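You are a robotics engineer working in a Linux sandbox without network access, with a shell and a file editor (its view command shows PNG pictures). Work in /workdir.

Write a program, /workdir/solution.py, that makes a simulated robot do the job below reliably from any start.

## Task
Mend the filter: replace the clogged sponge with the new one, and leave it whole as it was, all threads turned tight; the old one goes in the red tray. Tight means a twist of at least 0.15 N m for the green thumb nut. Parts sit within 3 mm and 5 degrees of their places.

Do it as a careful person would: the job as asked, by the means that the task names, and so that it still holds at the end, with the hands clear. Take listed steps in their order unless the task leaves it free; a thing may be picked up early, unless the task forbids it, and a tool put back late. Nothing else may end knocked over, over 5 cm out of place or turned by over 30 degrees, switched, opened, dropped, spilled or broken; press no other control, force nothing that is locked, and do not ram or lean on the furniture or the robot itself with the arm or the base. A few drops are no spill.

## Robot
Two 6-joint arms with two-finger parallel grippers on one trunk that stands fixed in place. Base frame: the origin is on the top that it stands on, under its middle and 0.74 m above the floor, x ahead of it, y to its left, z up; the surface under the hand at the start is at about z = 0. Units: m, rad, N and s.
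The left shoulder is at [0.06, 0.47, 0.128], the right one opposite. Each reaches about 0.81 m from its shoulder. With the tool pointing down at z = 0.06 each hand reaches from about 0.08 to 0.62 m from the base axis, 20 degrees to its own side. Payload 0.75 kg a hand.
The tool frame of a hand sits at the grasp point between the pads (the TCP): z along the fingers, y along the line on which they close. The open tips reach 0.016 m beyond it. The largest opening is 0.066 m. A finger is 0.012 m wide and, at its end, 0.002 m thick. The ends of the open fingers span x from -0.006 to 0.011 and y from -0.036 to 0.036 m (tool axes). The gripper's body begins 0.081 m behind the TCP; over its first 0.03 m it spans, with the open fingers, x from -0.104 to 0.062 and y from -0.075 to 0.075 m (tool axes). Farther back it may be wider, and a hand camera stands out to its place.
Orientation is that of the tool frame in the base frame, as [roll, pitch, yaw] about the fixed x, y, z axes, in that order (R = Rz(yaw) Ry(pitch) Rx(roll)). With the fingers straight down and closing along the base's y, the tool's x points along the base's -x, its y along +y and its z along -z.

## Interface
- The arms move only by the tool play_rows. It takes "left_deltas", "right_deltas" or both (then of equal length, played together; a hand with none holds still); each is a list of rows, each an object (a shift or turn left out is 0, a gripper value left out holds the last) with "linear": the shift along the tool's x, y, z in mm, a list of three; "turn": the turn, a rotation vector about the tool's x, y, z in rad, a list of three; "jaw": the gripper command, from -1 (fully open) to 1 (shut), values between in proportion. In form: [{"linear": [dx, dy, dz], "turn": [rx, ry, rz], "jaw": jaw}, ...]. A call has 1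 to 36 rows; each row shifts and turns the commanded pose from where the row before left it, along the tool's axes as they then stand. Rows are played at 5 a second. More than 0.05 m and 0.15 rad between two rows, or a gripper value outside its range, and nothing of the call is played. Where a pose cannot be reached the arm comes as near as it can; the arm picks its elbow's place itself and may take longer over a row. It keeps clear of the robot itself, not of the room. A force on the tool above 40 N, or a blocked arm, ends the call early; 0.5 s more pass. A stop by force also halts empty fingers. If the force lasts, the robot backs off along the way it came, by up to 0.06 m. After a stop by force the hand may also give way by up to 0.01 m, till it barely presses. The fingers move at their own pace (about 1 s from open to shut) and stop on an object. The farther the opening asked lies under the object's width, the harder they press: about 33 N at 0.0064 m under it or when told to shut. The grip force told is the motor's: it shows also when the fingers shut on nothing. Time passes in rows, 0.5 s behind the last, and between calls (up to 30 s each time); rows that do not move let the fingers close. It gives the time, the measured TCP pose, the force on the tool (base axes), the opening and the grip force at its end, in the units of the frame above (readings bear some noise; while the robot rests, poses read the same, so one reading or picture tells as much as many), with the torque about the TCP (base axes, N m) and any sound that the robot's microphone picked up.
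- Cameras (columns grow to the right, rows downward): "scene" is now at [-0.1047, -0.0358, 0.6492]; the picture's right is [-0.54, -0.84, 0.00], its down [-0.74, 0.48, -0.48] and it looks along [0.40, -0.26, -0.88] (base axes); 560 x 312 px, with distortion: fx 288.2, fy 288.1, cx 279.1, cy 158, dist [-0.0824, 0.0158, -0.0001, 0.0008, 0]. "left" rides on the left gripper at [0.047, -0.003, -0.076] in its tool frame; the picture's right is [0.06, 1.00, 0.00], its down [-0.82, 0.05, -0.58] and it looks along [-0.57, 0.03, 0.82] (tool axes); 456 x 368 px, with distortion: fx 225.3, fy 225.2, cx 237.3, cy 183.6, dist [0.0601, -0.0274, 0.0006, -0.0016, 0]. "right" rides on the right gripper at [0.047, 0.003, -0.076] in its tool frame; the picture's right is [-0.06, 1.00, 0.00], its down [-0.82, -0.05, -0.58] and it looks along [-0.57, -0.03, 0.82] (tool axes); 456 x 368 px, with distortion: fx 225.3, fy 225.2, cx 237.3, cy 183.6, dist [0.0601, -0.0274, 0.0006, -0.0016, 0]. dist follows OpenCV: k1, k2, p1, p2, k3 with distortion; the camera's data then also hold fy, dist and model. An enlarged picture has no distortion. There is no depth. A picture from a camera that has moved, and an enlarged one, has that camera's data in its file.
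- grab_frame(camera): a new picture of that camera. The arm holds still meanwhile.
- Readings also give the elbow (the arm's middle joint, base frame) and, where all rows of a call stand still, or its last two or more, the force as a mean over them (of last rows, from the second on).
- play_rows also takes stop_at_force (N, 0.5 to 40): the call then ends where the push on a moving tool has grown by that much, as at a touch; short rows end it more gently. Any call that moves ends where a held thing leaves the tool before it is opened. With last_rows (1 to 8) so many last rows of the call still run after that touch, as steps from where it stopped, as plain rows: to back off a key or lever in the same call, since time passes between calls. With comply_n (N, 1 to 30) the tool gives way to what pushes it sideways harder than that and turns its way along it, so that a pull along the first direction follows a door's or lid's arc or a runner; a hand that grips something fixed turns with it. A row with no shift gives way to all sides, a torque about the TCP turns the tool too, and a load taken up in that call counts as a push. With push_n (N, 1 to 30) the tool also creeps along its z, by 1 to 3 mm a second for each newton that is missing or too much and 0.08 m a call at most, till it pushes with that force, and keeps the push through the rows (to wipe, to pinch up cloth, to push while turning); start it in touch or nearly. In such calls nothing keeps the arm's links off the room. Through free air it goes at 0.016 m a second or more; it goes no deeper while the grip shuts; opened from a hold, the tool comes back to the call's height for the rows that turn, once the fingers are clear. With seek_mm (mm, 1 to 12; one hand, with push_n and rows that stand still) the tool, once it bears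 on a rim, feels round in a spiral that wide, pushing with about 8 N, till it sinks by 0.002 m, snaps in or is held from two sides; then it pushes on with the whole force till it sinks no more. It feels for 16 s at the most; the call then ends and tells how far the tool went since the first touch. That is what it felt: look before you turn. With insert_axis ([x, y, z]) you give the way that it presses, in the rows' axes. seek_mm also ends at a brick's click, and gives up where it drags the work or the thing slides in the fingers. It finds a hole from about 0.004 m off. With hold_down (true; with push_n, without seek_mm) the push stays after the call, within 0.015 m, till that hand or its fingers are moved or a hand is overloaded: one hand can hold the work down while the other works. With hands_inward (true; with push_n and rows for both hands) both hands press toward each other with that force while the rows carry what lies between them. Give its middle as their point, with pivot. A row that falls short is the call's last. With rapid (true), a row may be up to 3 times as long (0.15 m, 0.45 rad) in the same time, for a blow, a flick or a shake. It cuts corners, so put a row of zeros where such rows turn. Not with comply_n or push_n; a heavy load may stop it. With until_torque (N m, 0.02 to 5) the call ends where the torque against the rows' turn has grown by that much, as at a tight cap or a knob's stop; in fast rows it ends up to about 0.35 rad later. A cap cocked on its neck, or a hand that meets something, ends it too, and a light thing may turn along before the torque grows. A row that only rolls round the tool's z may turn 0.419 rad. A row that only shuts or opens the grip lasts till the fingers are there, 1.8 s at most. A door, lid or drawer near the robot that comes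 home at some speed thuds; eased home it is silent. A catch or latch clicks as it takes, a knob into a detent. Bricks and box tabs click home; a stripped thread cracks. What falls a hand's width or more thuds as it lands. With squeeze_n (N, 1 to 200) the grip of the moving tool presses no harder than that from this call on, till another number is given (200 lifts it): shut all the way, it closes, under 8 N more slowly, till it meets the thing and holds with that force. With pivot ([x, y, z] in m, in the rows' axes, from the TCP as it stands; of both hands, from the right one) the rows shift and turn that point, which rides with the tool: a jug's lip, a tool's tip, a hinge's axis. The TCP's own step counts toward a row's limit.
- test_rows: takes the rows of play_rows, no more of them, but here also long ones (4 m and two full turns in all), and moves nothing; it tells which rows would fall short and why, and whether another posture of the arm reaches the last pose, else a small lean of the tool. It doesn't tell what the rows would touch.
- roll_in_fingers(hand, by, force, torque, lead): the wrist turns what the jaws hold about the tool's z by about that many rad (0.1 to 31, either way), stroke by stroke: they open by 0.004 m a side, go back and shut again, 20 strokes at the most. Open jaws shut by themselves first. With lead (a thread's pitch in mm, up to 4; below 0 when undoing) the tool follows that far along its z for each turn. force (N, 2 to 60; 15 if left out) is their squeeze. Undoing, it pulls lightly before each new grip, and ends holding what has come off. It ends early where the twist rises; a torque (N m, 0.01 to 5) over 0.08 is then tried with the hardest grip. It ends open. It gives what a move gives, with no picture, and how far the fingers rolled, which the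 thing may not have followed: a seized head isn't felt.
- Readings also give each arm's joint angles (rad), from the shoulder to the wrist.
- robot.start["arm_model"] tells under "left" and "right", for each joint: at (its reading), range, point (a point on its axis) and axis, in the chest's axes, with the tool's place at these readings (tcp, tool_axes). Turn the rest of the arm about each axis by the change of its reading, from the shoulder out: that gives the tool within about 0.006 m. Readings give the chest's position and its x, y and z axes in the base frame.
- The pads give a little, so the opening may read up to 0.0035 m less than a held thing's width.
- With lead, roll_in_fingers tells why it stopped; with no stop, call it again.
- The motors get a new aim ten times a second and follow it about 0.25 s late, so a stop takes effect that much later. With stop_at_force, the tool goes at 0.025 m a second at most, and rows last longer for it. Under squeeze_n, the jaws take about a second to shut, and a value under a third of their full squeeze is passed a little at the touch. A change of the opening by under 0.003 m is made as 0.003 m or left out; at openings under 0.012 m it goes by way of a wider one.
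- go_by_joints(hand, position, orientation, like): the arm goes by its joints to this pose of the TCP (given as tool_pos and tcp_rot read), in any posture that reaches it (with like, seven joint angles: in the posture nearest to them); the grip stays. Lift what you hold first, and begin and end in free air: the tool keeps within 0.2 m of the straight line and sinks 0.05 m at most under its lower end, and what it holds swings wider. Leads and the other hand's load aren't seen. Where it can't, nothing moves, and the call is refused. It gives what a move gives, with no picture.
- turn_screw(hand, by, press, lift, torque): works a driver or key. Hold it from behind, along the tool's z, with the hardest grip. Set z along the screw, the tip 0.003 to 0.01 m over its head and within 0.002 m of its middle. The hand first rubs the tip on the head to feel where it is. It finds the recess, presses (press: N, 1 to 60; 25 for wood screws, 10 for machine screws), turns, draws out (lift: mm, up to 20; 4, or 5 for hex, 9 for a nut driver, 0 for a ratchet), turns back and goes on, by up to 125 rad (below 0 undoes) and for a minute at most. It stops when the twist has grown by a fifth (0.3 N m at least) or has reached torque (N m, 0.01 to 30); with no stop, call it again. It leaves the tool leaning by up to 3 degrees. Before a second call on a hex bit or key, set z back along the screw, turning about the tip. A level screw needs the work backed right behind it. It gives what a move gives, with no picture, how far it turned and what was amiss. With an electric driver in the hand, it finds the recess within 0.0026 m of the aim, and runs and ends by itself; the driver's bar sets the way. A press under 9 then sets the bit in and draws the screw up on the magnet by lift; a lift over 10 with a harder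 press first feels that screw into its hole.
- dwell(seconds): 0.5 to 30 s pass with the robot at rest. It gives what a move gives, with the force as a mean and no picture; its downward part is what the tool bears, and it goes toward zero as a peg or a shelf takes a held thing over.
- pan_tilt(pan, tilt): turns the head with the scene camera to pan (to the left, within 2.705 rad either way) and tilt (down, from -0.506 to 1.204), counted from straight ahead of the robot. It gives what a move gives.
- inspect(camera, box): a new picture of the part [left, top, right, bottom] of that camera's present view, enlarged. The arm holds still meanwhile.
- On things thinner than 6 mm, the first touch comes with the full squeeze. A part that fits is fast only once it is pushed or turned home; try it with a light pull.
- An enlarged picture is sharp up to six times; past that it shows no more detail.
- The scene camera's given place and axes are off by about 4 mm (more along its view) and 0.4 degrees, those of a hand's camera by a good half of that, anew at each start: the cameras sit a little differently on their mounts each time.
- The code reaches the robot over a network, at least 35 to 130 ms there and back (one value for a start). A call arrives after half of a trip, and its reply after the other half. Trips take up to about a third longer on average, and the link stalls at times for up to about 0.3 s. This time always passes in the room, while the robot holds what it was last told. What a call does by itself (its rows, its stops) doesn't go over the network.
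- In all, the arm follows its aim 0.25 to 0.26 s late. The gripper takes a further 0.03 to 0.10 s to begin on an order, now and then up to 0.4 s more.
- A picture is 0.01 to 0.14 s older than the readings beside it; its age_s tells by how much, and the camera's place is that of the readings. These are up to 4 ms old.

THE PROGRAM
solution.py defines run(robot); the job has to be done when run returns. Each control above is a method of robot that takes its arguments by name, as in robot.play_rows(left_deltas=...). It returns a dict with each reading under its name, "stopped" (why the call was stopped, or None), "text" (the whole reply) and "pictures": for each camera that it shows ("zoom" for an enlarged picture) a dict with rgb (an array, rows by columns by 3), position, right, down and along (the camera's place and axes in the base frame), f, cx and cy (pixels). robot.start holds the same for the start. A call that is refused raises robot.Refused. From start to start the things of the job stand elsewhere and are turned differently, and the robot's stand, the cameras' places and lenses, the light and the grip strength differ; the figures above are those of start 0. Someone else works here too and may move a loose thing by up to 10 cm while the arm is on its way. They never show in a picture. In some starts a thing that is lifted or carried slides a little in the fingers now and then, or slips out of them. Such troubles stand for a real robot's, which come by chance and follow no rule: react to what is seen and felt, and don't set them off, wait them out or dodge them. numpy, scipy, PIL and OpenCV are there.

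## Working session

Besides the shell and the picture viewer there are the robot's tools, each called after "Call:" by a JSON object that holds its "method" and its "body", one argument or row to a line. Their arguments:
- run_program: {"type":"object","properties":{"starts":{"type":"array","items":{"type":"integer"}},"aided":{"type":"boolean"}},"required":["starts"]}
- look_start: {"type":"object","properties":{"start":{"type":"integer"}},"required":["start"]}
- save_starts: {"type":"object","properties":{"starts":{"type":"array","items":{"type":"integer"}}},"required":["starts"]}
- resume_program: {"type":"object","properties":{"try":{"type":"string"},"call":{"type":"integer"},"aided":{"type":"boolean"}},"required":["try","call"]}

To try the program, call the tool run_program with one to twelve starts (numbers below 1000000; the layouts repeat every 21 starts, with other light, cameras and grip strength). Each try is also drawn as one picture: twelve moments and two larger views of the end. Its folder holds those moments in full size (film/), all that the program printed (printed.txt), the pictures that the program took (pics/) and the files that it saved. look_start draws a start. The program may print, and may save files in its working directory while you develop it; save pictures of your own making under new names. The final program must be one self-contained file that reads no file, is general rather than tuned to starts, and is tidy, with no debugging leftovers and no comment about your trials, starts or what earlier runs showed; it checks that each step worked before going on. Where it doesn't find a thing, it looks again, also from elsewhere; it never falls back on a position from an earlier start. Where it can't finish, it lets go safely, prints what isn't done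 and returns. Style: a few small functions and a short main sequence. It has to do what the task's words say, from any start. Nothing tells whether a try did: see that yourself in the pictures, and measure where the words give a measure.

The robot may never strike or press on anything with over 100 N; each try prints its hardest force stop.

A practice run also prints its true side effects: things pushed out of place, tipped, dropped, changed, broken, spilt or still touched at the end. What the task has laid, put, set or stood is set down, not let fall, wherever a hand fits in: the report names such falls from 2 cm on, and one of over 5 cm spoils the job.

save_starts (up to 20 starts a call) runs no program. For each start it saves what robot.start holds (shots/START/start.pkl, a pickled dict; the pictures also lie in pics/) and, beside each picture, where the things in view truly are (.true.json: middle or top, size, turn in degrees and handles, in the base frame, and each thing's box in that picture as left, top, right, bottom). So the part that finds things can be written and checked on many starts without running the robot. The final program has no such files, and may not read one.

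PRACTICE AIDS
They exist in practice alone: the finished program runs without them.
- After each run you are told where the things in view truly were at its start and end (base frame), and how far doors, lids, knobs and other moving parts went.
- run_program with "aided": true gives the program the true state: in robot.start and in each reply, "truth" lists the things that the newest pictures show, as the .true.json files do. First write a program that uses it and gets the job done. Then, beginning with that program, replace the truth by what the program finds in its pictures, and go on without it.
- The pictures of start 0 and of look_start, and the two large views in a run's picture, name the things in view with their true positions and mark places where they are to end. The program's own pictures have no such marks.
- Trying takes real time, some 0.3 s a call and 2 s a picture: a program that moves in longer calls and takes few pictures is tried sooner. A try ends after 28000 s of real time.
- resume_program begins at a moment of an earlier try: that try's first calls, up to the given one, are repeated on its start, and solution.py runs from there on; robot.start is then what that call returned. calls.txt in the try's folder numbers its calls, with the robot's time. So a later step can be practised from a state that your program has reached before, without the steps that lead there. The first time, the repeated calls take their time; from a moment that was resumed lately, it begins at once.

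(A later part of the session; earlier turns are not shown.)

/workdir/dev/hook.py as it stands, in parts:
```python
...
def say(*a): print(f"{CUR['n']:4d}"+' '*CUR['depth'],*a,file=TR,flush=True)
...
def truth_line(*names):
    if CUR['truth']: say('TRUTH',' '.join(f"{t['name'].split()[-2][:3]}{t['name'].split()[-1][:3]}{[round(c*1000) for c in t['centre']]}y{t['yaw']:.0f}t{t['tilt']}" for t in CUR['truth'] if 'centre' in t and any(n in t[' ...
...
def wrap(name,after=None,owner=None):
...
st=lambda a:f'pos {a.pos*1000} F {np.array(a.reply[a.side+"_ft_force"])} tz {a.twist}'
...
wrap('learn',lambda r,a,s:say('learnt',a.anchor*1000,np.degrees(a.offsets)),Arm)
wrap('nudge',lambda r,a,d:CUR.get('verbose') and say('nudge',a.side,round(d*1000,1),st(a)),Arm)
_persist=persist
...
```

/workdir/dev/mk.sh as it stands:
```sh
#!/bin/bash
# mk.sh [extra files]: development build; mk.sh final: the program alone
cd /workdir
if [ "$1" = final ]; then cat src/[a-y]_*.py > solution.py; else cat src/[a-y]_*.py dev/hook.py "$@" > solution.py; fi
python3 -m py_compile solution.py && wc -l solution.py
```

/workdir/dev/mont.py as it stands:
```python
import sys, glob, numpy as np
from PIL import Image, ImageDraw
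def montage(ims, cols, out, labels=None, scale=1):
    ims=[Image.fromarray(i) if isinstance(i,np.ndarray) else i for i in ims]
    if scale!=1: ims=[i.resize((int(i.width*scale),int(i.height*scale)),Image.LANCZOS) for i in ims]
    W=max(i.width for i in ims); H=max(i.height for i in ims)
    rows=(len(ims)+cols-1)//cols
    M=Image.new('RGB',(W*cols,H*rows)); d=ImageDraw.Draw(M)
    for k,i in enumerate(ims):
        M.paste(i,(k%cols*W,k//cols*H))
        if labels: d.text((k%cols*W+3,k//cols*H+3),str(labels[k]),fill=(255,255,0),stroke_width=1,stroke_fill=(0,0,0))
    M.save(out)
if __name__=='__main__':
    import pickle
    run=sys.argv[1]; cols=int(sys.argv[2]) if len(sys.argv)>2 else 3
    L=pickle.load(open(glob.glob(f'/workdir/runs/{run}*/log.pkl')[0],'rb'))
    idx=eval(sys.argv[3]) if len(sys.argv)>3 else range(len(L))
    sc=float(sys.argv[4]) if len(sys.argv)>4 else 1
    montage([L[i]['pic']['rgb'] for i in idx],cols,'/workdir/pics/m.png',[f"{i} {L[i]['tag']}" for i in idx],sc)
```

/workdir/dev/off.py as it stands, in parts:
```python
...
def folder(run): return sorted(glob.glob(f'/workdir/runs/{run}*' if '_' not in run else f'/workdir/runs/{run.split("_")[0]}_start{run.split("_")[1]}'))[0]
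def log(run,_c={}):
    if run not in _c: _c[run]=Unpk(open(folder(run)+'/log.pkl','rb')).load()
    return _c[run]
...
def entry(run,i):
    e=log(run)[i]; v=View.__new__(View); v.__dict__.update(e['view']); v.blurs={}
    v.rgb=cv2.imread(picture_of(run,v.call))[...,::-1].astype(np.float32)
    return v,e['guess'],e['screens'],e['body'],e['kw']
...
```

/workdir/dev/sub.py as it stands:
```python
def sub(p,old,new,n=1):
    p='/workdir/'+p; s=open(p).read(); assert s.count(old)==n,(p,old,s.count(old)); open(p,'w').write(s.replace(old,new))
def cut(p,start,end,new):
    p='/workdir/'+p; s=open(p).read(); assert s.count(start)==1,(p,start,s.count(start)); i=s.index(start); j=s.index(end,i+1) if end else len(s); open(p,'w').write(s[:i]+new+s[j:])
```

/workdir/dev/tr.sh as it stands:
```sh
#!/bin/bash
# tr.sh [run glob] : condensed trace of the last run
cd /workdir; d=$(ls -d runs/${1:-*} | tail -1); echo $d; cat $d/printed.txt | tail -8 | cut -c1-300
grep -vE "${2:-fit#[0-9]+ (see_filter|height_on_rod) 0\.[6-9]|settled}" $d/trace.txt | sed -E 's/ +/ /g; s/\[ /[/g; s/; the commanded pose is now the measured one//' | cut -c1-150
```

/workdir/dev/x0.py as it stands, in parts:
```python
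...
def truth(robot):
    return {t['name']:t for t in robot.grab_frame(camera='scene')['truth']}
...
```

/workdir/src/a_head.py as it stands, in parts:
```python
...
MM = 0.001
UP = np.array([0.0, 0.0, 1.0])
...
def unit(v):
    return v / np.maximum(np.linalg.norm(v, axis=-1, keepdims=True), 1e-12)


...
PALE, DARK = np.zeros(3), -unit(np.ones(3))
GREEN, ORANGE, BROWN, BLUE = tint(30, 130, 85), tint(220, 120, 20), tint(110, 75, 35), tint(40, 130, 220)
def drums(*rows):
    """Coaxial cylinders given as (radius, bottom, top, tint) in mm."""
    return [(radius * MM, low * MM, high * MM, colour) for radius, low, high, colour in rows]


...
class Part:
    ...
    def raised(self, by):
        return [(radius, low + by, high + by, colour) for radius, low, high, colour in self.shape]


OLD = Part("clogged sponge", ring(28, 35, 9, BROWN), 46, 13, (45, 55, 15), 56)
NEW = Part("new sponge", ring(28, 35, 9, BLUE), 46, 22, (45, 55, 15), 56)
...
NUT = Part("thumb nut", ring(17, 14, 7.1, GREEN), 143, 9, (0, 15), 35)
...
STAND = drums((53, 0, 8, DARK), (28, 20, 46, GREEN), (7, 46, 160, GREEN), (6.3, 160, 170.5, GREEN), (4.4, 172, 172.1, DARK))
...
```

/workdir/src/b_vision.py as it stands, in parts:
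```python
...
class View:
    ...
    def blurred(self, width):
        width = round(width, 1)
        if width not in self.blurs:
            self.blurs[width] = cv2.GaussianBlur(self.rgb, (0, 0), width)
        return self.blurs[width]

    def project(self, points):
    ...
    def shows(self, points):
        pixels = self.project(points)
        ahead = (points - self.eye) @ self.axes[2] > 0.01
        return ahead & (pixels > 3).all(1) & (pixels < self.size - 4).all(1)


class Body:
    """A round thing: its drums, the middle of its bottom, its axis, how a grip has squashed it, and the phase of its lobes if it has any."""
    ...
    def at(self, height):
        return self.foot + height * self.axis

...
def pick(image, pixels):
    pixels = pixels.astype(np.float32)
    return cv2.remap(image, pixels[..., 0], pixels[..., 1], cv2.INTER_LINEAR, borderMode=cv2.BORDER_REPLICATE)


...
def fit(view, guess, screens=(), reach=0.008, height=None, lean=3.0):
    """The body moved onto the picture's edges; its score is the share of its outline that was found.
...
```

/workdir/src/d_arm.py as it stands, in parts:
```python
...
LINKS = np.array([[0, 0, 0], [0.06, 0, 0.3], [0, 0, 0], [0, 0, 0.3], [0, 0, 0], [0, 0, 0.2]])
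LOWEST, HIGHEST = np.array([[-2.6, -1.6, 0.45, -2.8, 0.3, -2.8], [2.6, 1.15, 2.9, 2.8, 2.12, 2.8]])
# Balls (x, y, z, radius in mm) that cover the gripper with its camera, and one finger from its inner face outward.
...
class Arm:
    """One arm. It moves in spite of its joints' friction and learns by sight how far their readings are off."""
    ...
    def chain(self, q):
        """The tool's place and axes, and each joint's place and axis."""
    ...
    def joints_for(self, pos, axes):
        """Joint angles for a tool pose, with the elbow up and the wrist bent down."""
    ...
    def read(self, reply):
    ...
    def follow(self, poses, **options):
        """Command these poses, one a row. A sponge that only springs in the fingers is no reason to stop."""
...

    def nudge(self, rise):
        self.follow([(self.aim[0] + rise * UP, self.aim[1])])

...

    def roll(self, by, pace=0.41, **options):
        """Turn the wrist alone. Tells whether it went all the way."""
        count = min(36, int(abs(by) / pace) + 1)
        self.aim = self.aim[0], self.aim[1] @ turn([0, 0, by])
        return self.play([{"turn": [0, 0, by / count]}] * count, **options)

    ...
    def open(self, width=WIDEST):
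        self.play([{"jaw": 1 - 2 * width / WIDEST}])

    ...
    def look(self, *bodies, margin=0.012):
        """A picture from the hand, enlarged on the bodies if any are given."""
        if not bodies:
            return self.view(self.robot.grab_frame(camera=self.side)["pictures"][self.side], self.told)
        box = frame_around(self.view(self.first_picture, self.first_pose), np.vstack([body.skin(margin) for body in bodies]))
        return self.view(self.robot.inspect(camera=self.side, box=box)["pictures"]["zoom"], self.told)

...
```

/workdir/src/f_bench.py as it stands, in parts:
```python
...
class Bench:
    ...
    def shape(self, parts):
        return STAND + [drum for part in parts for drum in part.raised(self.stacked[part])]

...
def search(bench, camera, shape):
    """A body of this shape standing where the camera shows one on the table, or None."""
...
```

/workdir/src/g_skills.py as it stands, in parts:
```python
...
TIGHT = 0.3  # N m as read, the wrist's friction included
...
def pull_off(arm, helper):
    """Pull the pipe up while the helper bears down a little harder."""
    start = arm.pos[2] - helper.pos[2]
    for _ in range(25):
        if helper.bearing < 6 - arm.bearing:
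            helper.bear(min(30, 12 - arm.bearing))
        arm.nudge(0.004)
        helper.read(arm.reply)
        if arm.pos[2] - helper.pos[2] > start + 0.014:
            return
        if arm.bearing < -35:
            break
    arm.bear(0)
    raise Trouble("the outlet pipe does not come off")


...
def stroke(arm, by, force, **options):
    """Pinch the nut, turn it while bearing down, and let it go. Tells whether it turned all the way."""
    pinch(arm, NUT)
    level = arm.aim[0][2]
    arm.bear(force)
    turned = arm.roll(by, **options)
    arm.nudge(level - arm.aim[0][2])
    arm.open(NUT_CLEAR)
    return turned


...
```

View /workdir/runs/024_start11/film.png

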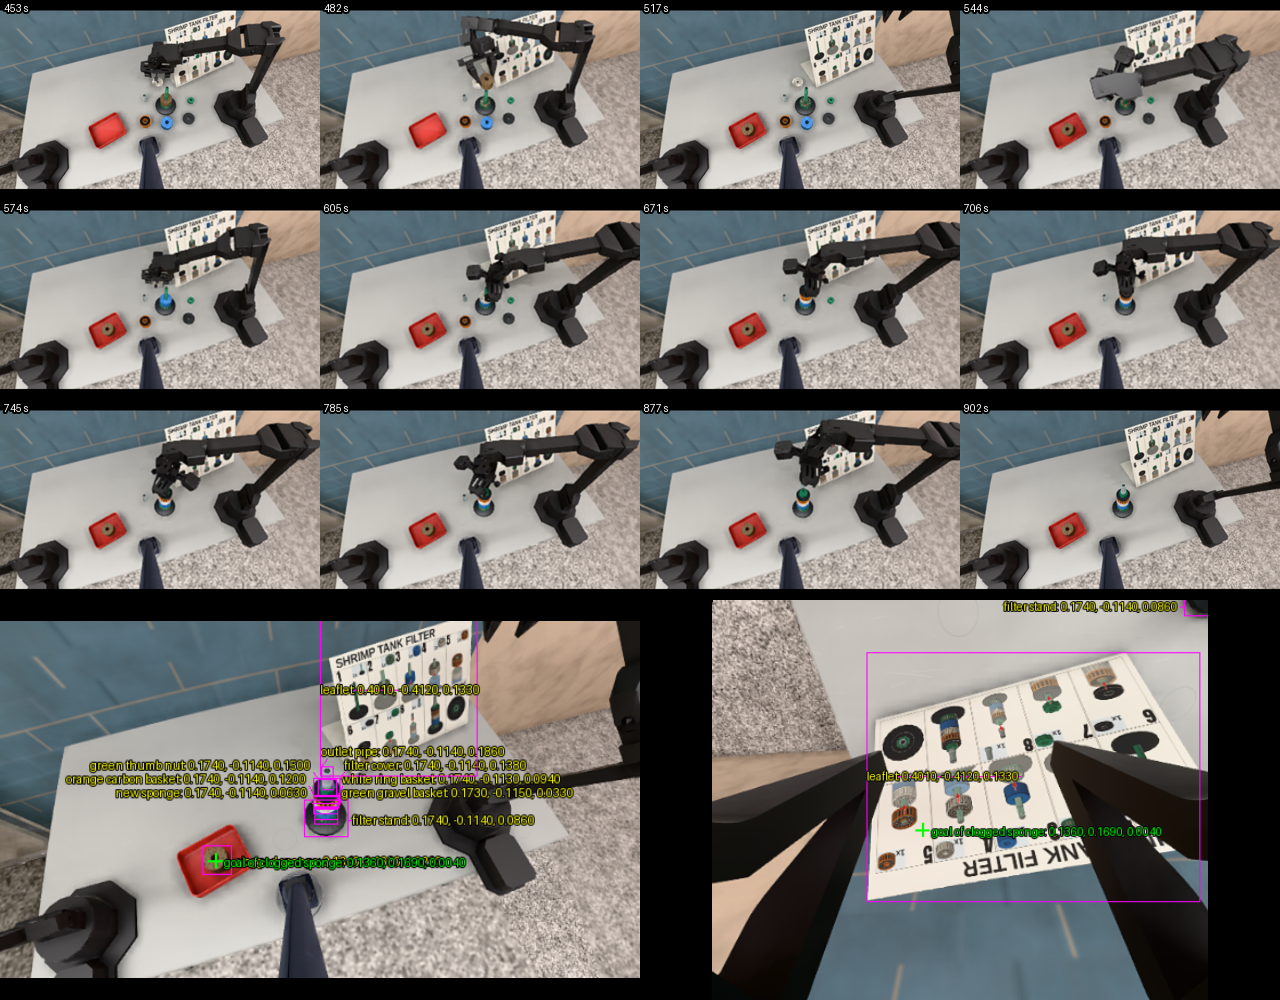

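```bash
cd /workdir; python3 - <<'EOF'
exec(open('/workdir/dev/sub.py').read())
d,g='src/d_arm.py','src/g_skills.py'
cut(d,'    def nudge(','    def roll(','''    def pull(self, force):
        """Strain the joints so that the tool, held where it is, pulls upward with that much more force."""
        pivots, hinges = self.chain(self.q)[2:]
        torques = force * np.cross(hinges, self.pos - pivots)[:, 2]
        self.follow([self.chain(self.joints_for(*self.aim) + torques / STIFFNESS)[:2]])

    def bear(self, force):
        """Bear down with about this force on what the tool holds."""
        for _ in range(8):
            if abs(self.bearing - force) > 2.5:
                self.pull(np.clip(self.bearing - force, -12, 12))

''')
sub(d,'LOWEST, HIGHEST =','STIFFNESS = np.array([43, 265, 227, 10, 37, 10])  # N m a radian\nLOWEST, HIGHEST =')
sub(g,'arm.nudge(0.004)','arm.pull(5)')
sub(g,'''    level = arm.aim[0][2]
''','')
sub(g,'arm.nudge(level - arm.aim[0][2])','arm.bear(0)')
sub('dev/hook.py',"wrap('nudge',lambda r,a,d:CUR.get('verbose') and say('nudge',a.side,round(d*1000,1),st(a)),Arm)","wrap('pull',lambda r,a,d:CUR.get('verbose') and say('pull',a.side,round(d,1),st(a)),Arm)")
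EOF
cat > dev/x3.py <<'EOF'
RESUME='/workdir/runs/024_start11/state420.pkl'; STOP=11; TIGHT=1.2
_roll=Arm.roll
def roll(s,by,*a,**k):
    r=_roll(s,by*(4 if abs(by)<.02 else 1),*a,**k)
    if abs(by)<.02: s.look(Body(NUT.shape,s.pos-.02*UP)); truth_line('nut','stand')
    return r
Arm.roll=roll
EOF
dev/mk.sh dev/x3.py
```

```text
1421 solution.py
```

Call:
{"method": "resume_program", "body": {
  "try": "024_start11",
  "call": 420,
  "aided": true
}}

```text
start 11: the program crashed; ended at 1510 s after 733 calls; force stops 0; side effects: tower cover is still touched; picture: runs/025_start11/film.png
truly, at the start (base frame, m): filter stand middle [0.171, -0.148, 0.086], turned -150.0 degrees; green gravel basket middle [0.171, -0.148, 0.033], turned -150.0 degrees; new sponge middle [0.087, -0.107, 0.018], turned -118.0 degrees; white ring basket middle [0.171, -0.148, 0.094], turned -150.0 degrees; orange carbon basket middle [0.171, -0.148, 0.12], turned -150.0 degrees; filter cover middle [0.171, -0.148, 0.138], turned -150.0 degrees; green thumb nut middle [0.171, -0.148, 0.15], turned -150.0 degrees; outlet pipe middle [0.171, -0.148, 0.186], turned -150.0 degrees; clogged sponge middle [0.171, -0.148, 0.063], turned -150.0 degrees; tower scrap top [0.136, 0.169, 0.004], turned -74.0 degrees; leaflet middle [0.401, -0.412, 0.133], turned -79.0 degrees
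truly, at the end (base frame, m): filter stand middle [0.19, -0.137, 0.089], turned -144.0 degrees; green gravel basket middle [0.191, -0.14, 0.036], turned -144.0 degrees; new sponge middle [0.19, -0.138, 0.067], turned 137.0 degrees; white ring basket middle [0.19, -0.136, 0.097], turned -156.0 degrees; orange carbon basket middle [0.19, -0.134, 0.123], turned 172.0 degrees; filter cover middle [0.189, -0.132, 0.141], turned -172.0 degrees; green thumb nut middle [0.189, -0.133, 0.153], turned 115.0 degrees; outlet pipe middle [0.246, -0.041, 0.025], turned -127.0 degrees; clogged sponge middle [0.134, 0.163, 0.022], turned 116.0 degrees; tower scrap top [0.136, 0.169, 0.004], turned -74.0 degrees; leaflet middle [0.401, -0.412, 0.133], turned -79.0 degrees; red tray middle [0.136, 0.169, 0.015], turned -74.0 degrees
Trying again: the thumb nut does not get tight.
Trying again: the fingers did not close on the thumb nut.
Trying again: the filter is not seen where it stood.
Trying again: the filter is not seen where it stood.
Traceback (most recent call last):
  File "solution.py", line 1411, in run
    for step in STEPS[k:STOP]: persist(bench,*step)
                               ~~~~~~~^^^^^^^^^^^^^
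  File "solution.py", line 1401, in persist
    say('==== STEP',k,part.name,goal.__name__); CUR['verbose']=part is PIPE; dump(LOG,'log.pkl'); _persist(bench,part,goal)
                                                                                                  ~~~~~~~~^^^^^^^^^^^^^^^^^
  File "solution.py", line 1267, in persist
    bring(bench, part, goal)
    ~~~~~^^^^^^^^^^^^^^^^^^^
  File "solution.py", line 1224, in bring
    return (slip_on if goal is rod else set_down)(bench, arm, *way)
           ~~~~~~~~~~~~~~~~~~~~~~~~~~~~~~~~~~~~~~^^^^^^^^^^^^^^^^^^
  File "solution.py", line 1378, in g
    try: r=f(*a,**k)
           ~^^^^^^^^
  File "solution.py", line 1066, in slip_on
    screw_down(bench, arm)
    ~~~~~~~~~~^^^^^^^^^^^^
  File "solution.py", line 1378, in g
    try: r=f(*a,**k)
           ~^^^^^^^^
  File "solution.py", line 1184, in screw_down
    raise Trouble("the thumb nut does not get tight")
<run_path>.Trouble: the thumb nut does not get tight
```

```bash
cd /workdir; dev/tr.sh | grep -A400 screw_down | grep -vE "^ [0-9]+ seat" | uniq -f1 | cut -c1-110 | sed 's/ True / /; s/TRUTH //' | head -110
```

```text
    screw_down(bench, arm)
    ~~~~~~~~~~^^^^^^^^^^^^
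  File "solution.py", line 1378, in g
    try: r=f(*a,**k)
           ~^^^^^^^^
  File "solution.py", line 1184, in screw_down
    raise Trouble("the thumb nut does not get tight")
<run_path>.Trouble: the thumb nut does not get tight
 420 ==== STEP 10 thumb nut rod
 420 take thumb nut t=0/174
 422 fit#0 see_part 0.53 moved [-1.1 -0.2 -0.8] lean [-0. -0.3] foot [168.9 -265.3 -0.8]
 422 filsta[183, -131, 86]y-106t0 thunut[170, -267, 7]y39t0
 424 fit#1 see_part 0.92 moved [0.3 -0.5 -0.2] lean [-0.1 -0.2] foot [169.2 -265.7 -0.2]
 424 filsta[183, -131, 86]y-106t0 thunut[170, -267, 7]y39t0
 428 pinch 0.035 22.5 pos [168.6 -266.4 19. ] F [-0.3 0.9 -0.5] tz 0.02
 428 lift right thumb nut t=689/182
 430 fit#2 best_fit 0.77 moved [0.4 0.5 0.5] lean [1. -0.1] foot [169.4 -266.4 63.4]
 430 load [-0.6 0.3 18.4] [-0.2 -0.7] 0.035 23.3
 430 filsta[183, -131, 86]y-106t0 thunut[171, -267, 70]y39t0
 430 slip_on right [181.8 -131. 143. ] 1.22 t=692/184
 432 fit#3 best_fit 0.68 moved [0.3 0.1 0. ] lean [-0.3 0.2] foot [182. -130.9 208.2]
 432 load [-0.8 -0. 18.4] [-0.3 -0.6] 0.035 22.6
 432 filsta[183, -131, 86]y-106t0 thunut[183, -131, 215]y69t1
 437 fit#6 best_fit 0.79 moved [0.2 0.2 -0.4] lean [-0.9 0.3] foot [182.7 -130.4 192.5]
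 437 load [-1.1 -0.3 18.8] [0. 0.2] 0.035 23.0
 437 filsta[183, -131, 86]y-106t0 thunut[183, -131, 199]y69t1
 443 lowered [-0.3 0.1 -3.2] pos [181.6 -130.3 171.3] F [-1.1 -1.2 6.5] tz 0.03
 444 screw_down right t=710/208
 446 filsta[182, -131, 86]y-106t0 thunut[182, -131, 159]y69t0
 451 pinch 0.0349 22.9 pos [181.8 -129.9 164.5] F [1.5 2.5 1.7] tz 0.02
 452 bear 10 pos [181.8 -129.9 164.5] F [2.3 5.8 11.3] tz -0.01
 453 roll 5.400 q 2.719 pos [181.1 -130.8 163.4] F [1.9 1.6 5. ] tz 0.04
 454 bear 0 pos [181.2 -130.9 163.4] F [-0.6 -0.3 0.5] tz 0.06
 457 filsta[183, -132, 86]y-108t0 thunut[183, -132, 158]y119t0
 462 pinch 0.034 22.2 pos [182.6 -130.9 164.1] F [1.4 2.1 1.5] tz 0.03
 464 bear 10 pos [182.5 -130.9 164.1] F [1.9 2.7 11.5] tz -0.04
 465 roll 5.400 q 2.691 pos [181.4 -131.4 162.9] F [-1. -1.9 2.5] tz 0.02
 465 bear 0 pos [181.4 -131.4 162.9] F [-1. -1.9 2.5] tz 0.02
 468 filsta[183, -133, 86]y-109t0 thunut[183, -133, 156]y171t0
 472 pinch 0.0347 22.4 pos [182.2 -131.5 164.7] F [-0.9 -1. 0.4] tz -0.03
 475 bear 10 pos [182.2 -131.5 164.6] F [1.7 3.5 12.5] tz -0.03
 476 roll 5.400 q 2.687 pos [180.9 -131.3 163.4] F [2.2 2.9 4.2] tz 0.01
 477 bear 0 pos [181.2 -131.3 163.5] F [1.2 2.2 0.2] tz 0.04
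 480 filsta[183, -132, 86]y-109t0 thunut[183, -132, 155]y-136t0
 487 pinch 0.035 22.3 pos [181.6 -132.1 163.9] F [1.5 2.4 4.4] tz 0.01
 489 bear 10 pos [181.5 -132.2 163.9] F [2.1 5.7 11.3] tz -0.01
 490 roll 5.400 q 2.691 pos [181.6 -132.5 162.4] F [0.5 2.9 3.2] tz 0.05
 491 bear 0 pos [181.3 -133. 162.8] F [-1.6 -2.6 -0.3] tz 0.05
 494 filsta[182, -133, 86]y-109t0 thunut[182, -133, 154]y-86t0
 499 pinch 0.0342 22.7 pos [181.4 -132.1 164.9] F [0. 0.1 0.5] tz 0.01
 501 bear 10 pos [181.4 -132.1 164.9] F [2.3 4.6 11.9] tz -0.03
 502 roll 5.400 q 2.700 pos [180.7 -132.4 163.7] F [-0.2 0. -0.2] tz 0.01
 502 bear 0 pos [180.7 -132.4 163.7] F [-0.2 0. -0.2] tz 0.01
 505 filsta[182, -133, 86]y-109t0 thunut[182, -133, 153]y-35t0
 512 pinch 0.0342 22.7 pos [181.7 -132. 164.4] F [-1. -1.6 0. ] tz -0.04
 516 bear 10 pos [181.8 -132.4 164.2] F [-0.7 -0.1 9.2] tz -0.06
 517 roll 5.400 q 2.683 pos [181. -132.1 163. ] F [0.1 -1.3 2.8] tz 0.02
 518 bear 0 pos [181.1 -132.1 163. ] F [-0.9 -1.1 0. ] tz 0.04
 521 filsta[182, -133, 86]y-109t0 thunut[182, -133, 151]y17t0
 527 pinch 0.035 22.3 pos [181.5 -132.4 164.3] F [-0.6 0.3 -0.1] tz -0.05
 531 bear 10 pos [181.5 -132.4 164.2] F [-0.9 2.5 8.3] tz -0.04
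 532 roll 5.400 q 2.689 pos [181.8 -133.4 163.1] F [-0.4 -2.3 -0.2] tz 0.08
 532 bear 0 pos [181.8 -133.4 163.1] F [-0.4 -2.3 -0.2] tz 0.08
 535 filsta[183, -134, 86]y-117t0 thunut[183, -134, 150]y68t0
 540 pinch 0.0346 22.0 pos [182.7 -133.3 163.6] F [-0.2 -0.7 -0.6] tz -0.06
 541 bear 10 pos [182.6 -133.3 163.5] F [0.9 1.9 8.7] tz 0.02
 542 >> ['stopped in row 3 (right hand): the torque grew by the amount asked']
 542 roll 5.400 False q -2.290 pos [183.2 -133.5 163.2] F [0.6 1.3 -0.5] tz 0.02
 542 bear 0 pos [183.2 -133.5 163.2] F [0.6 1.3 -0.5] tz 0.02
 545 filsta[182, -134, 86]y-125t0 thunut[182, -134, 150]y39t0
 547 fit#62 height_on_rod 0.55 moved [1. -1.7 4.1] lean [0. 0.] foot [183.9 -136.4 146.7]
 547 filsta[182, -134, 86]y-125t0 thunut[182, -134, 150]y39t0
 553 pinch 0.0349 22.3 pos [181.2 -133.2 164.9] F [1.1 2. 0.3] tz 0.01
 556 bear 18 pos [181. -133.6 164.5] F [1.8 8.9 17.6] tz -0.05
 557 roll 0.060 q -0.933 pos [181.1 -134.3 163.8] F [3.2 8.8 13.6] tz 0.13
 558 filsta[183, -135, 86]y-125t0 thunut[182, -135, 150]y39t0
 559 roll 0.060 q -0.865 pos [181.6 -134.6 163.3] F [2.2 4.3 12.6] tz 0.13
 560 filsta[183, -135, 86]y-126t0 thunut[183, -135, 150]y38t0
 561 roll 0.060 q -0.816 pos [181.9 -134.9 162.6] F [1.2 2.3 12.3] tz 0.23
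 562 filsta[183, -135, 86]y-126t0 thunut[183, -135, 150]y38t0
 563 roll 0.060 q -0.760 pos [181.9 -134.9 162.2] F [3.1 4.8 12.3] tz 0.36
 564 filsta[183, -135, 86]y-126t0 thunut[183, -135, 150]y38t0
 565 roll 0.060 q -0.707 pos [181.8 -135. 161.9] F [3.8 3.7 11.8] tz 0.41
 566 filsta[183, -135, 86]y-126t0 thunut[183, -135, 150]y37t0
 567 roll 0.060 q -0.650 pos [181.8 -135.1 161.7] F [3. 2.2 13. ] tz 0.47
 568 filsta[183, -136, 86]y-126t0 thunut[183, -136, 150]y35t0
 569 roll 0.060 q -0.592 pos [181.4 -135.5 161.5] F [1.8 1.8 12.1] tz 0.49
 570 filsta[183, -136, 86]y-128t0 thunut[183, -136, 150]y33t0
 571 roll 0.060 q -0.517 pos [181.1 -135.8 161.3] F [2. 1.2 8.9] tz 0.42
 572 filsta[182, -136, 86]y-130t0 thunut[182, -136, 150]y29t0
 573 roll 0.060 q -0.464 pos [180.7 -135.9 161. ] F [0.2 -0.2 10.2] tz 0.43
 574 filsta[181, -136, 86]y-132t0 thunut[181, -136, 150]y28t0
 575 roll 0.060 q -0.397 pos [180.3 -136.1 160.6] F [0.3 0.9 11.4] tz 0.38
 576 filsta[181, -136, 86]y-135t0 thunut[181, -136, 150]y25t0
 577 roll 0.060 q -0.335 pos [180.1 -136.6 160.4] F [1.4 1.4 8.7] tz 0.34
 578 filsta[181, -136, 86]y-136t0 thunut[181, -136, 150]y24t0
 579 roll 0.060 q -0.281 pos [179.9 -137.3 160.4] F [-0.8 -1.9 8.6] tz 0.4
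 580 filsta[181, -136, 86]y-137t0 thunut[181, -136, 150]y23t0
 581 roll 0.060 q -0.213 pos [179.4 -137.8 160.3] F [-1. -3.7 12.1] tz 0.27
 582 filsta[181, -136, 86]y-137t0 thunut[181, -136, 150]y22t0
 583 roll 0.060 q -0.148 pos [178.3 -137.8 160.1] F [0.1 0.9 11.6] tz 0.16
 584 filsta[180, -135, 86]y-139t0 thunut[180, -135, 150]y21t0
 585 roll 0.060 q -0.100 pos [178.2 -137.7 160. ] F [-0.7 1.7 11.9] tz 0.33
 586 filsta[180, -134, 86]y-140t0 thunut[180, -134, 150]y19t0
 587 roll 0.060 q -0.044 pos [178. -137.6 160. ] F [0.1 1.2 13.2] tz 0.34
 588 filsta[180, -134, 86]y-140t0 thunut[180, -134, 150]y16t0
 589 roll 0.060 q 0.026 pos [177.7 -137.3 159.7] F [0. 2. 11.] tz 0.22
 590 filsta[180, -134, 86]y-140t0 thunut[180, -134, 150]y13t0
 591 roll 0.060 q 0.087 pos [177.5 -137.3 159.7] F [-0.6 2.1 12.6] tz 0.25
 592 filsta[180, -134, 86]y-140t0 thunut[180, -134, 150]y10t0
```

```bash
cd /workdir; grep -n heard runs/025_start11/trace.txt | head; python3 - <<'EOF'
import re
L=open('/workdir/runs/025_start11/trace.txt').read().split('\n'); out=[]
for a,b in zip(L,L[1:]):
    m=re.search(r'^ *(\d+) +roll 0\.060 \w+ q (\S+) pos \[(.*?)\] F \[(.*?)\] tz (\S+)',a); t=re.findall(r'\]y(-?\d+)t(\d+)',b)
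    if m and len(t)==2: out.append(f"{m[1]}: q{float(m[2])*57.3:.0f} z{m[3].split()[2]} F{m[4].split()[2]} T{m[5]} st{t[0][0]} rel{(int(t[1][0])-int(t[0][0]))%360}")
for i in range(0,min(len(out),66),3): print(' | '.join(out[i:i+3]))
EOF
grep -E "TROUBLE|regroup|unscrew|take|find_part" runs/025_start11/trace.txt | cut -c1-120
```

```text
557: q-53 z163.8 F13.6 T0.13 st-125 rel164 | 559: q-50 z163.3 F12.6 T0.13 st-126 rel164 | 561: q-47 z162.6 F12.3 T0.23 st-126 rel164
563: q-44 z162.2 F12.3 T0.36 st-126 rel164 | 565: q-41 z161.9 F11.8 T0.41 st-126 rel163 | 567: q-37 z161.7 F13. T0.47 st-126 rel161
569: q-34 z161.5 F12.1 T0.49 st-128 rel161 | 571: q-30 z161.3 F8.9 T0.42 st-130 rel159 | 573: q-27 z161. F10.2 T0.43 st-132 rel160
575: q-23 z160.6 F11.4 T0.38 st-135 rel160 | 577: q-19 z160.4 F8.7 T0.34 st-136 rel160 | 579: q-16 z160.4 F8.6 T0.4 st-137 rel160
581: q-12 z160.3 F12.1 T0.27 st-137 rel159 | 583: q-8 z160.1 F11.6 T0.16 st-139 rel160 | 585: q-6 z160. F11.9 T0.33 st-140 rel159
587: q-3 z160. F13.2 T0.34 st-140 rel156 | 589: q1 z159.7 F11. T0.22 st-140 rel153 | 591: q5 z159.7 F12.6 T0.25 st-140 rel150
593: q8 z159.7 F11.8 T0.26 st-141 rel147 | 595: q12 z159.7 F9. T0.25 st-141 rel144 | 597: q15 z159.6 F12.6 T0.34 st-141 rel142
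599: q19 z159.6 F7. T0.18 st-141 rel140 | 601: q22 z159.6 F10. T0.33 st-141 rel138 | 603: q25 z159.7 F8.8 T0.37 st-141 rel135
605: q29 z159.7 F10.5 T0.35 st-142 rel133 | 607: q32 z159.7 F11.8 T0.39 st-142 rel131 | 609: q36 z159.6 F7. T0.31 st-143 rel130
611: q39 z159.6 F9.2 T0.3 st-144 rel128 | 613: q42 z159.6 F8.1 T0.32 st-144 rel127 | 615: q47 z159.6 F5.7 T0.24 st-145 rel126
1093: q-53 z165.1 F16.1 T0.16 st-119 rel284 | 1095: q-50 z165. F16.5 T0.17 st-119 rel281 | 1097: q-47 z164.7 F14.7 T0.19 st-119 rel278
1099: q-44 z164.6 F15.6 T0.28 st-119 rel275 | 1101: q-40 z164.5 F13.9 T0.28 st-120 rel273 | 1103: q-37 z164.6 F15.1 T0.23 st-121 rel271
1105: q-34 z164.2 F17.1 T0.36 st-121 rel269 | 1107: q-31 z164.1 F15.9 T0.42 st-121 rel267 | 1109: q-27 z164. F14.7 T0.46 st-121 rel264
1111: q-24 z163.7 F14.7 T0.48 st-122 rel263 | 1113: q-21 z163.3 F14.9 T0.54 st-122 rel261 | 1115: q-17 z162.7 F11. T0.45 st-123 rel262
1117: q-14 z162.1 F11. T0.5 st-123 rel261 | 1119: q-10 z161.9 F12.6 T0.46 st-124 rel262 | 1121: q-6 z161.5 F16.5 T0.22 st-125 rel261
1123: q-2 z161.4 F14.2 T0.25 st-126 rel261 | 1125: q1 z161.2 F11.9 T0.27 st-126 rel261 | 1127: q4 z160.9 F11.6 T0.4 st-127 rel261
1129: q8 z160.6 F11.1 T0.32 st-129 rel261 | 1131: q11 z160.4 F12. T0.35 st-130 rel261 | 1133: q15 z160.5 F9.6 T0.38 st-131 rel261
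1135: q19 z160.2 F7.6 T0.21 st-132 rel261 | 1137: q22 z160.1 F9. T0.21 st-132 rel260 | 1139: q25 z160.1 F12.5 T0.25 st-133 rel261
1141: q29 z160. F9.8 T0.19 st-133 rel260 | 1143: q32 z160. F11.7 T0.22 st-134 rel261 | 1145: q36 z159.8 F8. T0.03 st-137 rel260
1147: q39 z159.9 F8.5 T0.12 st-140 rel260 | 1149: q42 z159.7 F7.1 T0.15 st-143 rel260 | 1151: q47 z159.7 F10.9 T0.03 st-143 rel258
 420 take thumb nut t=0/174
 617   !!TROUBLE screw_down the thumb nut does not get tight
 617 regroup thumb nut t=872/558
 624  find_part thumb nut t=882/570
 627 take thumb nut t=885/571
 627  unscrew right t=885/571
 758   !!TROUBLE pinch the fingers did not close on the thumb nut
 758 regroup thumb nut t=1059/772
 765  find_part thumb nut t=1069/782
 768 take thumb nut t=1073/783
 768  unscrew right t=1073/783
 792    !!TROUBLE see_seat the filter is not seen where it stood
 792 regroup thumb nut t=1104/815
 799  find_part thumb nut t=1114/824
 802 take thumb nut t=1118/826
 802  unscrew right t=1118/826
 824    !!TROUBLE see_seat the filter is not seen where it stood
 824 regroup thumb nut t=1146/861
 831  find_part thumb nut t=1156/876
 834 take thumb nut t=1160/877
 834  unscrew right t=1160/878
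1153   !!TROUBLE screw_down the thumb nut does not get tight
```

```bash
cd /workdir; awk '$1>=627 && $1<=900' runs/025_start11/trace.txt | grep -E "pinch|roll|TRUTH|TROUBLE|seat [0-9]" | sed -E 's/ +/ /g; s/TRUTH //; s/ True / /' | cut -c1-100 | awk '!(/seat/) || NR%4==0' | uniq -f1 | head -48
```

```text
 629 filsta[182, -133, 86]y-146t0 thunut[182, -133, 150]y-20t0
 644 pinch 0.0349 22.1 pos [ 180.6 -132.8 164.1] F [-1. 0.9 4.2] tz -0.03
 647 roll -5.400 q -2.688 pos [ 180.9 -136.7 160.2] F [1.5 3.1 9.7] tz -0.34
 652 filsta[184, -135, 86]y134t0 thunut[184, -135, 150]y-100t0
 658 pinch 0.034 22.1 pos [ 182.7 -134.6 164.7] F [-0.3 -1.1 0.2] tz -0.03
 662 roll -5.400 q -2.684 pos [ 183.7 -135.9 164.4] F [-0.2 0. -0.1] tz -0.07
 665 filsta[184, -136, 86]y81t0 thunut[184, -136, 150]y-153t0
 670 pinch 0.0344 22.7 pos [ 183. -135.4 164.5] F [ 0.7 -0.8 -0.4] tz 0.01
 672 roll -5.400 q -2.676 pos [ 183.1 -135.6 164.1] F [ 0.9 -0.9 2.5] tz -0.12
 675 filsta[184, -136, 86]y22t0 thunut[184, -136, 150]y148t0
 679 pinch 0.0346 22.4 pos [ 182.9 -134.6 164.3] F [-0.1 -0.6 -0.8] tz -0.03
 683 roll -5.400 q -2.679 pos [ 182.5 -136.5 163.2] F [-1.2 -2. 0.4] tz -0.17
 686 filsta[181, -140, 86]y-47t0 thunut[181, -140, 150]y80t0
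 691 pinch 0.0338 22.4 pos [ 179.7 -139.2 164.7] F [1.2 2.5 1.2] tz 0.0
 695 roll -5.400 q -2.679 pos [ 179.1 -141.1 162.9] F [-0.5 -3.7 -0.1] tz -0.05
 698 filsta[179, -142, 86]y-101t0 thunut[179, -142, 150]y25t0
 703 pinch 0.0342 22.4 pos [ 178.5 -141.4 165.1] F [0.8 2.4 0.6] tz 0.0
 706 roll -5.400 q -2.694 pos [ 177.9 -143.2 162.5] F [ 0.9 -2.4 -0.4] tz -0.06
 709 filsta[179, -144, 86]y-160t0 thunut[179, -144, 150]y-34t0
 715 pinch 0.0343 22.4 pos [ 177.8 -143.4 164.3] F [-0.2 1.6 0.3] tz 0.04
 719 roll -5.400 q -2.667 pos [ 177.5 -144.8 162.7] F [0.6 2.7 9.1] tz -0.37
 723 filsta[179, -145, 86]y140t0 thunut[179, -145, 150]y-94t0
 727 pinch 0.0344 22.1 pos [ 177.5 -144.5 165.2] F [-0.3 0.4 0.2] tz -0.02
 729 roll -5.400 q -2.673 pos [ 177.8 -145.2 164.8] F [0.1 0. 1.8] tz -0.11
 732 filsta[179, -146, 86]y83t0 thunut[179, -146, 150]y-150t0
 735 pinch 0.0349 22.7 pos [ 177.6 -144.6 164.5] F [-0.3 1.2 0.6] tz 0.04
 737 roll -5.400 q -2.659 pos [ 177.4 -145.8 163.7] F [-1.1 1.1 1.8] tz -0.11
 740 filsta[177, -147, 86]y19t0 thunut[177, -147, 150]y146t0
 745 pinch 0.0342 22.5 pos [ 176.5 -145.9 164.5] F [0.1 2.9 0. ] tz 0.01
 747 roll -5.400 q -2.684 pos [ 177. -147.4 163.7] F [1.6 0.4 3.2] tz -0.1
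 754 filsta[177, -148, 86]y-39t0 thunut[177, -148, 150]y87t0
 758 !!TROUBLE pinch the fingers did not close on the thumb nut
 770 filsta[177, -148, 86]y-39t0 thunut[177, -148, 150]y87t0
 778 seat 143.4
 778 filsta[177, -148, 86]y-39t0 thunut[177, -148, 150]y87t0
 786 pinch 0.0342 21.7 pos [ 176.2 -146.9 164.4] F [-1. 1.4 0. ] tz 0.0
 789 roll -5.400 False q -1.852 pos [ 179.5 -148.6 163.2] F [ 0.7 1.3 -1.7] tz 0.0
 804 filsta[162, -135, 86]y129t0 thunut[162, -135, 150]y-101t0
 817 pinch 0.0342 22.3 pos [ 161.6 -134.3 164.9] F [-1.1 -0.7 0.1] tz -0.01
 820 roll -5.400 False q 0.180 pos [ 163.7 -139.5 161.6] F [-2.2 2. 2.8] tz 0.0
 836 filsta[191, -141, 86]y-158t0 thunut[191, -141, 150]y-34t0
 845 seat 143.3
 845 filsta[191, -141, 86]y-158t0 thunut[191, -141, 150]y-34t0
 847 pinch 0.0344 22.0 pos [ 191.3 -140.5 164.9] F [-0.7 0.2 -0.6] tz -0.04
 850 roll -5.400 q -2.706 pos [ 193.3 -139.5 163.5] F [ 1.6 5.9 10.6] tz -0.09
 855 seat 144.2
 855 filsta[188, -142, 86]y-94t0 thunut[188, -142, 151]y-113t0
 861 pinch 0.0349 22.1 pos [ 186.7 -141.5 164.9] F [-1.7 -4.2 -0.1] tz 0.0
```

```bash
cd /workdir; awk '($1>=786 && $1<=793) || ($1>=817 && $1<=824) || ($1>=754 && $1<=758)' runs/025_start11/trace.txt | sed -E 's/ +/ /g; s/TRUTH //' | cut -c1-200; grep -n -A12 "STEP 1" runs/020_start11/trace.txt | head -0; awk '$1>=120 && $1<=146' runs/020_start11/trace.txt | grep -E "pinch|bear|roll|TRUTH" | sed -E 's/ +/ /g' | cut -c1-120
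```

```text
 754 fit#129 see_filter 0.73 moved [ 0.3 -4. 0.8] lean [0.3 0.3] foot [ 175.8 -149.5 0.9]
 754 fit#130 see_filter 0.74 moved [-0.4 -0.2 0.9] lean [-0.1 0.2] foot [ 175.9 -149.4 1.7]
 754 filsta[177, -148, 86]y-39t0 thunut[177, -148, 150]y87t0
 756 fit#131 see_filter 0.74 moved [0.6 0.4 0.6] lean [0.2 0.4] foot [ 175.9 -149.5 0.6]
 756 fit#132 see_filter 0.79 moved [-0.4 -0.2 0.7] lean [0. 0.2] foot [ 175.9 -149.3 1.3]
 756 filsta[177, -148, 86]y-39t0 thunut[177, -148, 150]y87t0
 757 settled [-0.4 -0.3 0.8]
 758 !!TROUBLE pinch the fingers did not close on the thumb nut
 758 regroup thumb nut t=1059/772
 786 pinch 0.0342 21.7 pos [ 176.2 -146.9 164.4] F [-1. 1.4 0. ] tz 0.0
 788 bear 16 pos [ 175.7 -147. 164.1] F [ 1. 7.2 17.4] tz 0.04
 789 >> ['stopped in row 12 (right hand): the held thing left the tool; the commanded pose is now the measured one']
 789 roll -5.400 False q -1.852 pos [ 179.5 -148.6 163.2] F [ 0.7 1.3 -1.7] tz 0.0
 789 bear 0 pos [ 179.5 -148.6 163.2] F [ 0.7 1.3 -1.7] tz 0.0
 792 fit#145 see_filter 0.34 moved [-7.2 8.1 1. ] lean [ 1.3 -1.1] foot [ 165.8 -136. 1. ]
 792 !!TROUBLE see_seat the filter is not seen where it stood
 792 regroup thumb nut t=1104/815
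 817 pinch 0.0342 22.3 pos [ 161.6 -134.3 164.9] F [-1.1 -0.7 0.1] tz -0.01
 819 bear 16 pos [ 161.4 -134.4 164.8] F [ 1.6 6.2 14.8] tz -0.05
 820 >> ['stopped in row 7 (right hand): the held thing left the tool; the commanded pose is now the measured one']
 820 roll -5.400 False q 0.180 pos [ 163.7 -139.5 161.6] F [-2.2 2. 2.8] tz 0.0
 821 bear 0 pos [ 164.1 -140.2 161.8] F [-1.7 2.1 -2. ] tz -0.03
 824 fit#158 see_filter 0.15 moved [ 7.9 1.9 -0.8] lean [ 0.1 -0.4] foot [ 168.6 -130.2 -0.8]
 824 !!TROUBLE see_seat the filter is not seen where it stood
 824 regroup thumb nut t=1146/861
 123 TRUTH filsta[172, -152, 86]y-152t0 thunut[172, -152, 150]y-152t0
 129 pinch 0.0343 22.6 pos [ 171.7 -149.9 164.4] F [-0.5 1.5 1.1] tz -0.07
 132 bear 16 pos [ 170.9 -149.5 164.4] F [-1.4 -1.5 14.6] tz 0.07
 133 roll -5.400 True q -2.696 pos [ 173.9 -148.6 163.9] F [1.2 2.3 7.4] tz -0.03
 137 TRUTH filsta[176, -150, 86]y-148t0 thunut[176, -150, 151]y152t0
 139 pinch 0.0346 22.8 pos [ 174.3 -147.7 165.2] F [-0.3 -0.1 -0.1] tz -0.01
 140 bear 6 pos [ 174.3 -147.7 165.2] F [0.8 3.2 8.3] tz 0.03
 141 roll -5.400 True q -2.706 pos [ 176.4 -145.6 166.4] F [0.8 5. 5. ] tz -0.04
 145 TRUTH filsta[176, -145, 86]y-141t0 thunut[176, -145, 152]y99t0
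```

```bash
cd /workdir; cat > dev/t15.py <<'EOF'
exec(open('/workdir/dev/off.py').read())
# width of the rod by height, from views in which the sponge fixes the distance
for run,i in (('024_11',0),('024_11',2),('024_11',16)):
    v,g,s,b,kw=entry(run,i); part=OLD if i<5 else NEW
    sp=fit(v,Body(drums((28,20,46,GREEN))+part.raised(.046),b.foot,b.axis),s+[Body(STAND[2:],b.foot,b.axis)],reach=.003,lean=.5)
    print(run,i,log(run)[i]['tag'],'whole',b.at(.064)*1000,'sponge',sp.at(.064)*1000,f'{sp.score:.2f}')
    out=[]
    for z in np.arange(.09,.172,.005):
        c=sp.at(z); side=unit(np.cross(sp.axis,c-v.eye)); r=np.arange(-10,10,.05)*MM
        im=pick(v.blurred(.7),v.project(c+r[:,None]*side)[None])[0]; d=np.linalg.norm(np.gradient(im,axis=0),axis=1)
        a,e=r[d[:130].argmax()],r[270+d[270:].argmax()]; D=np.linalg.norm(c-v.eye); w=(e-a)/2
        if v.shows(c[None])[0]: out.append(f'{z*1000:.0f}:{w/np.hypot(1,w/D)*1000:.2f}')
    print(' '.join(out))
EOF
python3 dev/t15.py
```

```text
024_11 0 see_filter 0.76 whole [ 183.94 -132.24   64.87] sponge [ 183.94 -132.24   64.87] 0.00
145:7.19 150:6.87 155:6.89 160:6.74 165:6.52 170:6.89
024_11 2 see_filter 0.58 whole [ 184.07 -132.49   63.27] sponge [ 184.07 -132.46   63.38] 0.92
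90:7.65 95:7.80 100:7.82 105:7.87 110:7.80 115:7.72 120:7.75 125:7.80 130:7.75 135:7.70 140:7.87 145:6.31 150:6.73 155:6.51 160:6.41 165:6.44 170:5.19
024_11 16 see_filter 0.72 whole [ 180.83 -129.69   63.24] sponge [ 180.7  -129.42   63.45] 0.89
90:7.85 95:8.12 100:7.82 105:7.99 110:8.31 115:7.99 120:8.06 125:8.38 130:7.84 135:9.44 140:8.41 145:6.48 150:7.47 155:7.80 160:6.86 165:6.34 170:6.71
```

```bash
cd /workdir; cat > dev/t16.py <<'EOF'
exec(open('/workdir/dev/off.py').read())
import re
def cases(run,every=1):
    L=open(folder(run)+'/trace.txt').read().split('\n'); truth={}; out=[]
    for l in L:
        m=re.match(r' *(\d+) +TRUTH filsta\[(.*?)\]',l)
        if m: truth[int(m[1])]=np.array(eval(m[2]))
    lg=log(run)
    for i,e in enumerate(lg[:-1]):
        if e['tag'].startswith('see_filter') and e['kw'].get('reach')==.002 and e['view']['call'] in truth: out.append((run,i,truth[e['view']['call']]))
    return out[::every]
C=cases('024_11'); C=C[:17]+C[17::3]
old=list(STAND)
def model(base,rod): return drums(*base,(28,20,46,GREEN),*rod,(6.3,160,170.5,GREEN),(4.4,172,172.1,DARK))
R=[(7.9,46,143,GREEN),(6.8,143,160,GREEN)]
for name,S in dict(old=old,rod=model([(53,0,8,DARK)],R),b54=model([(54,0,8,DARK)],R),b52=model([(52,0,8,DARK)],R),b5=model([(53,0,5,DARK)],R)).items():
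    E=[]
    for run,i,t in C:
        v,g,s,b,kw=entry(run,i); g=Body(S+g.shape[5:],g.foot,g.axis); n=fit(v,g,s,**kw); sight=unit((n.at(.1)-v.eye)*[1,1,0])
        e=n.at(.15)*1000-t; e[2]=n.foot[2]*1000; E.append(np.r_[e,(e-[-.8,.3,0])@sight,n.score])
    E=np.array(E); print(name,'mean',E.mean(0),'sd',E.std(0),'max',np.abs(E[:,:2]-E[:,:2].mean(0)).max(0))
EOF
python3 dev/t16.py
```

```text
old mean [-0.96  0.29  1.28 -0.97  0.73] sd [0.96 1.44 0.92 1.31 0.1 ] max [1.61 4.02]
rod mean [-1.2   0.2   1.36 -1.21  0.76] sd [0.83 1.39 0.91 1.08 0.07] max [1.91 3.43]
b54 mean [-1.09  0.41  0.07 -0.7   0.74] sd [0.73 1.16 0.56 1.15 0.07] max [1.8  3.34]
b52 mean [-1.21  0.36  1.96 -1.3   0.64] sd [0.98 1.57 1.76 1.29 0.1 ] max [1.95 3.63]
b5 mean [-1.13  0.27  1.77 -1.23  0.7 ] sd [0.9  1.46 1.48 1.17 0.07] max [1.89 3.54]
```

```bash
cd /workdir; sed -i 's/^for name,S in dict(.*/for name,S in {(r,h):model([(r,0,h,DARK)],R) for r,h in ((54,5),(54,7),(53.5,10),(54.5,6),(55,4),(54,10))}.items():/' dev/t16.py; python3 dev/t16.py
```

```text
(54, 5) mean [-1.14  0.29  0.97 -1.07  0.76] sd [0.79 1.31 0.72 1.07 0.07] max [1.83 3.39]
(54, 7) mean [-1.11  0.35  0.42 -0.82  0.75] sd [0.76 1.2  0.49 1.14 0.06] max [1.82 3.37]
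(53.5, 10) mean [-1.08  0.44  0.19 -0.75  0.74] sd [0.74 1.15 0.54 1.12 0.08] max [1.79 3.29]
(54.5, 6) mean [-1.05  0.43 -0.03 -0.63  0.73] sd [0.75 1.17 0.62 1.2  0.06] max [1.77 3.42]
(55, 4) mean [-1.05  0.44 -0.07 -0.62  0.75] sd [0.74 1.19 0.67 1.22 0.06] max [1.75 3.52]
(54, 10) mean [-1.05  0.45 -0.63 -0.57  0.71] sd [0.72 1.15 0.95 1.2  0.08] max [1.76 3.35]
```

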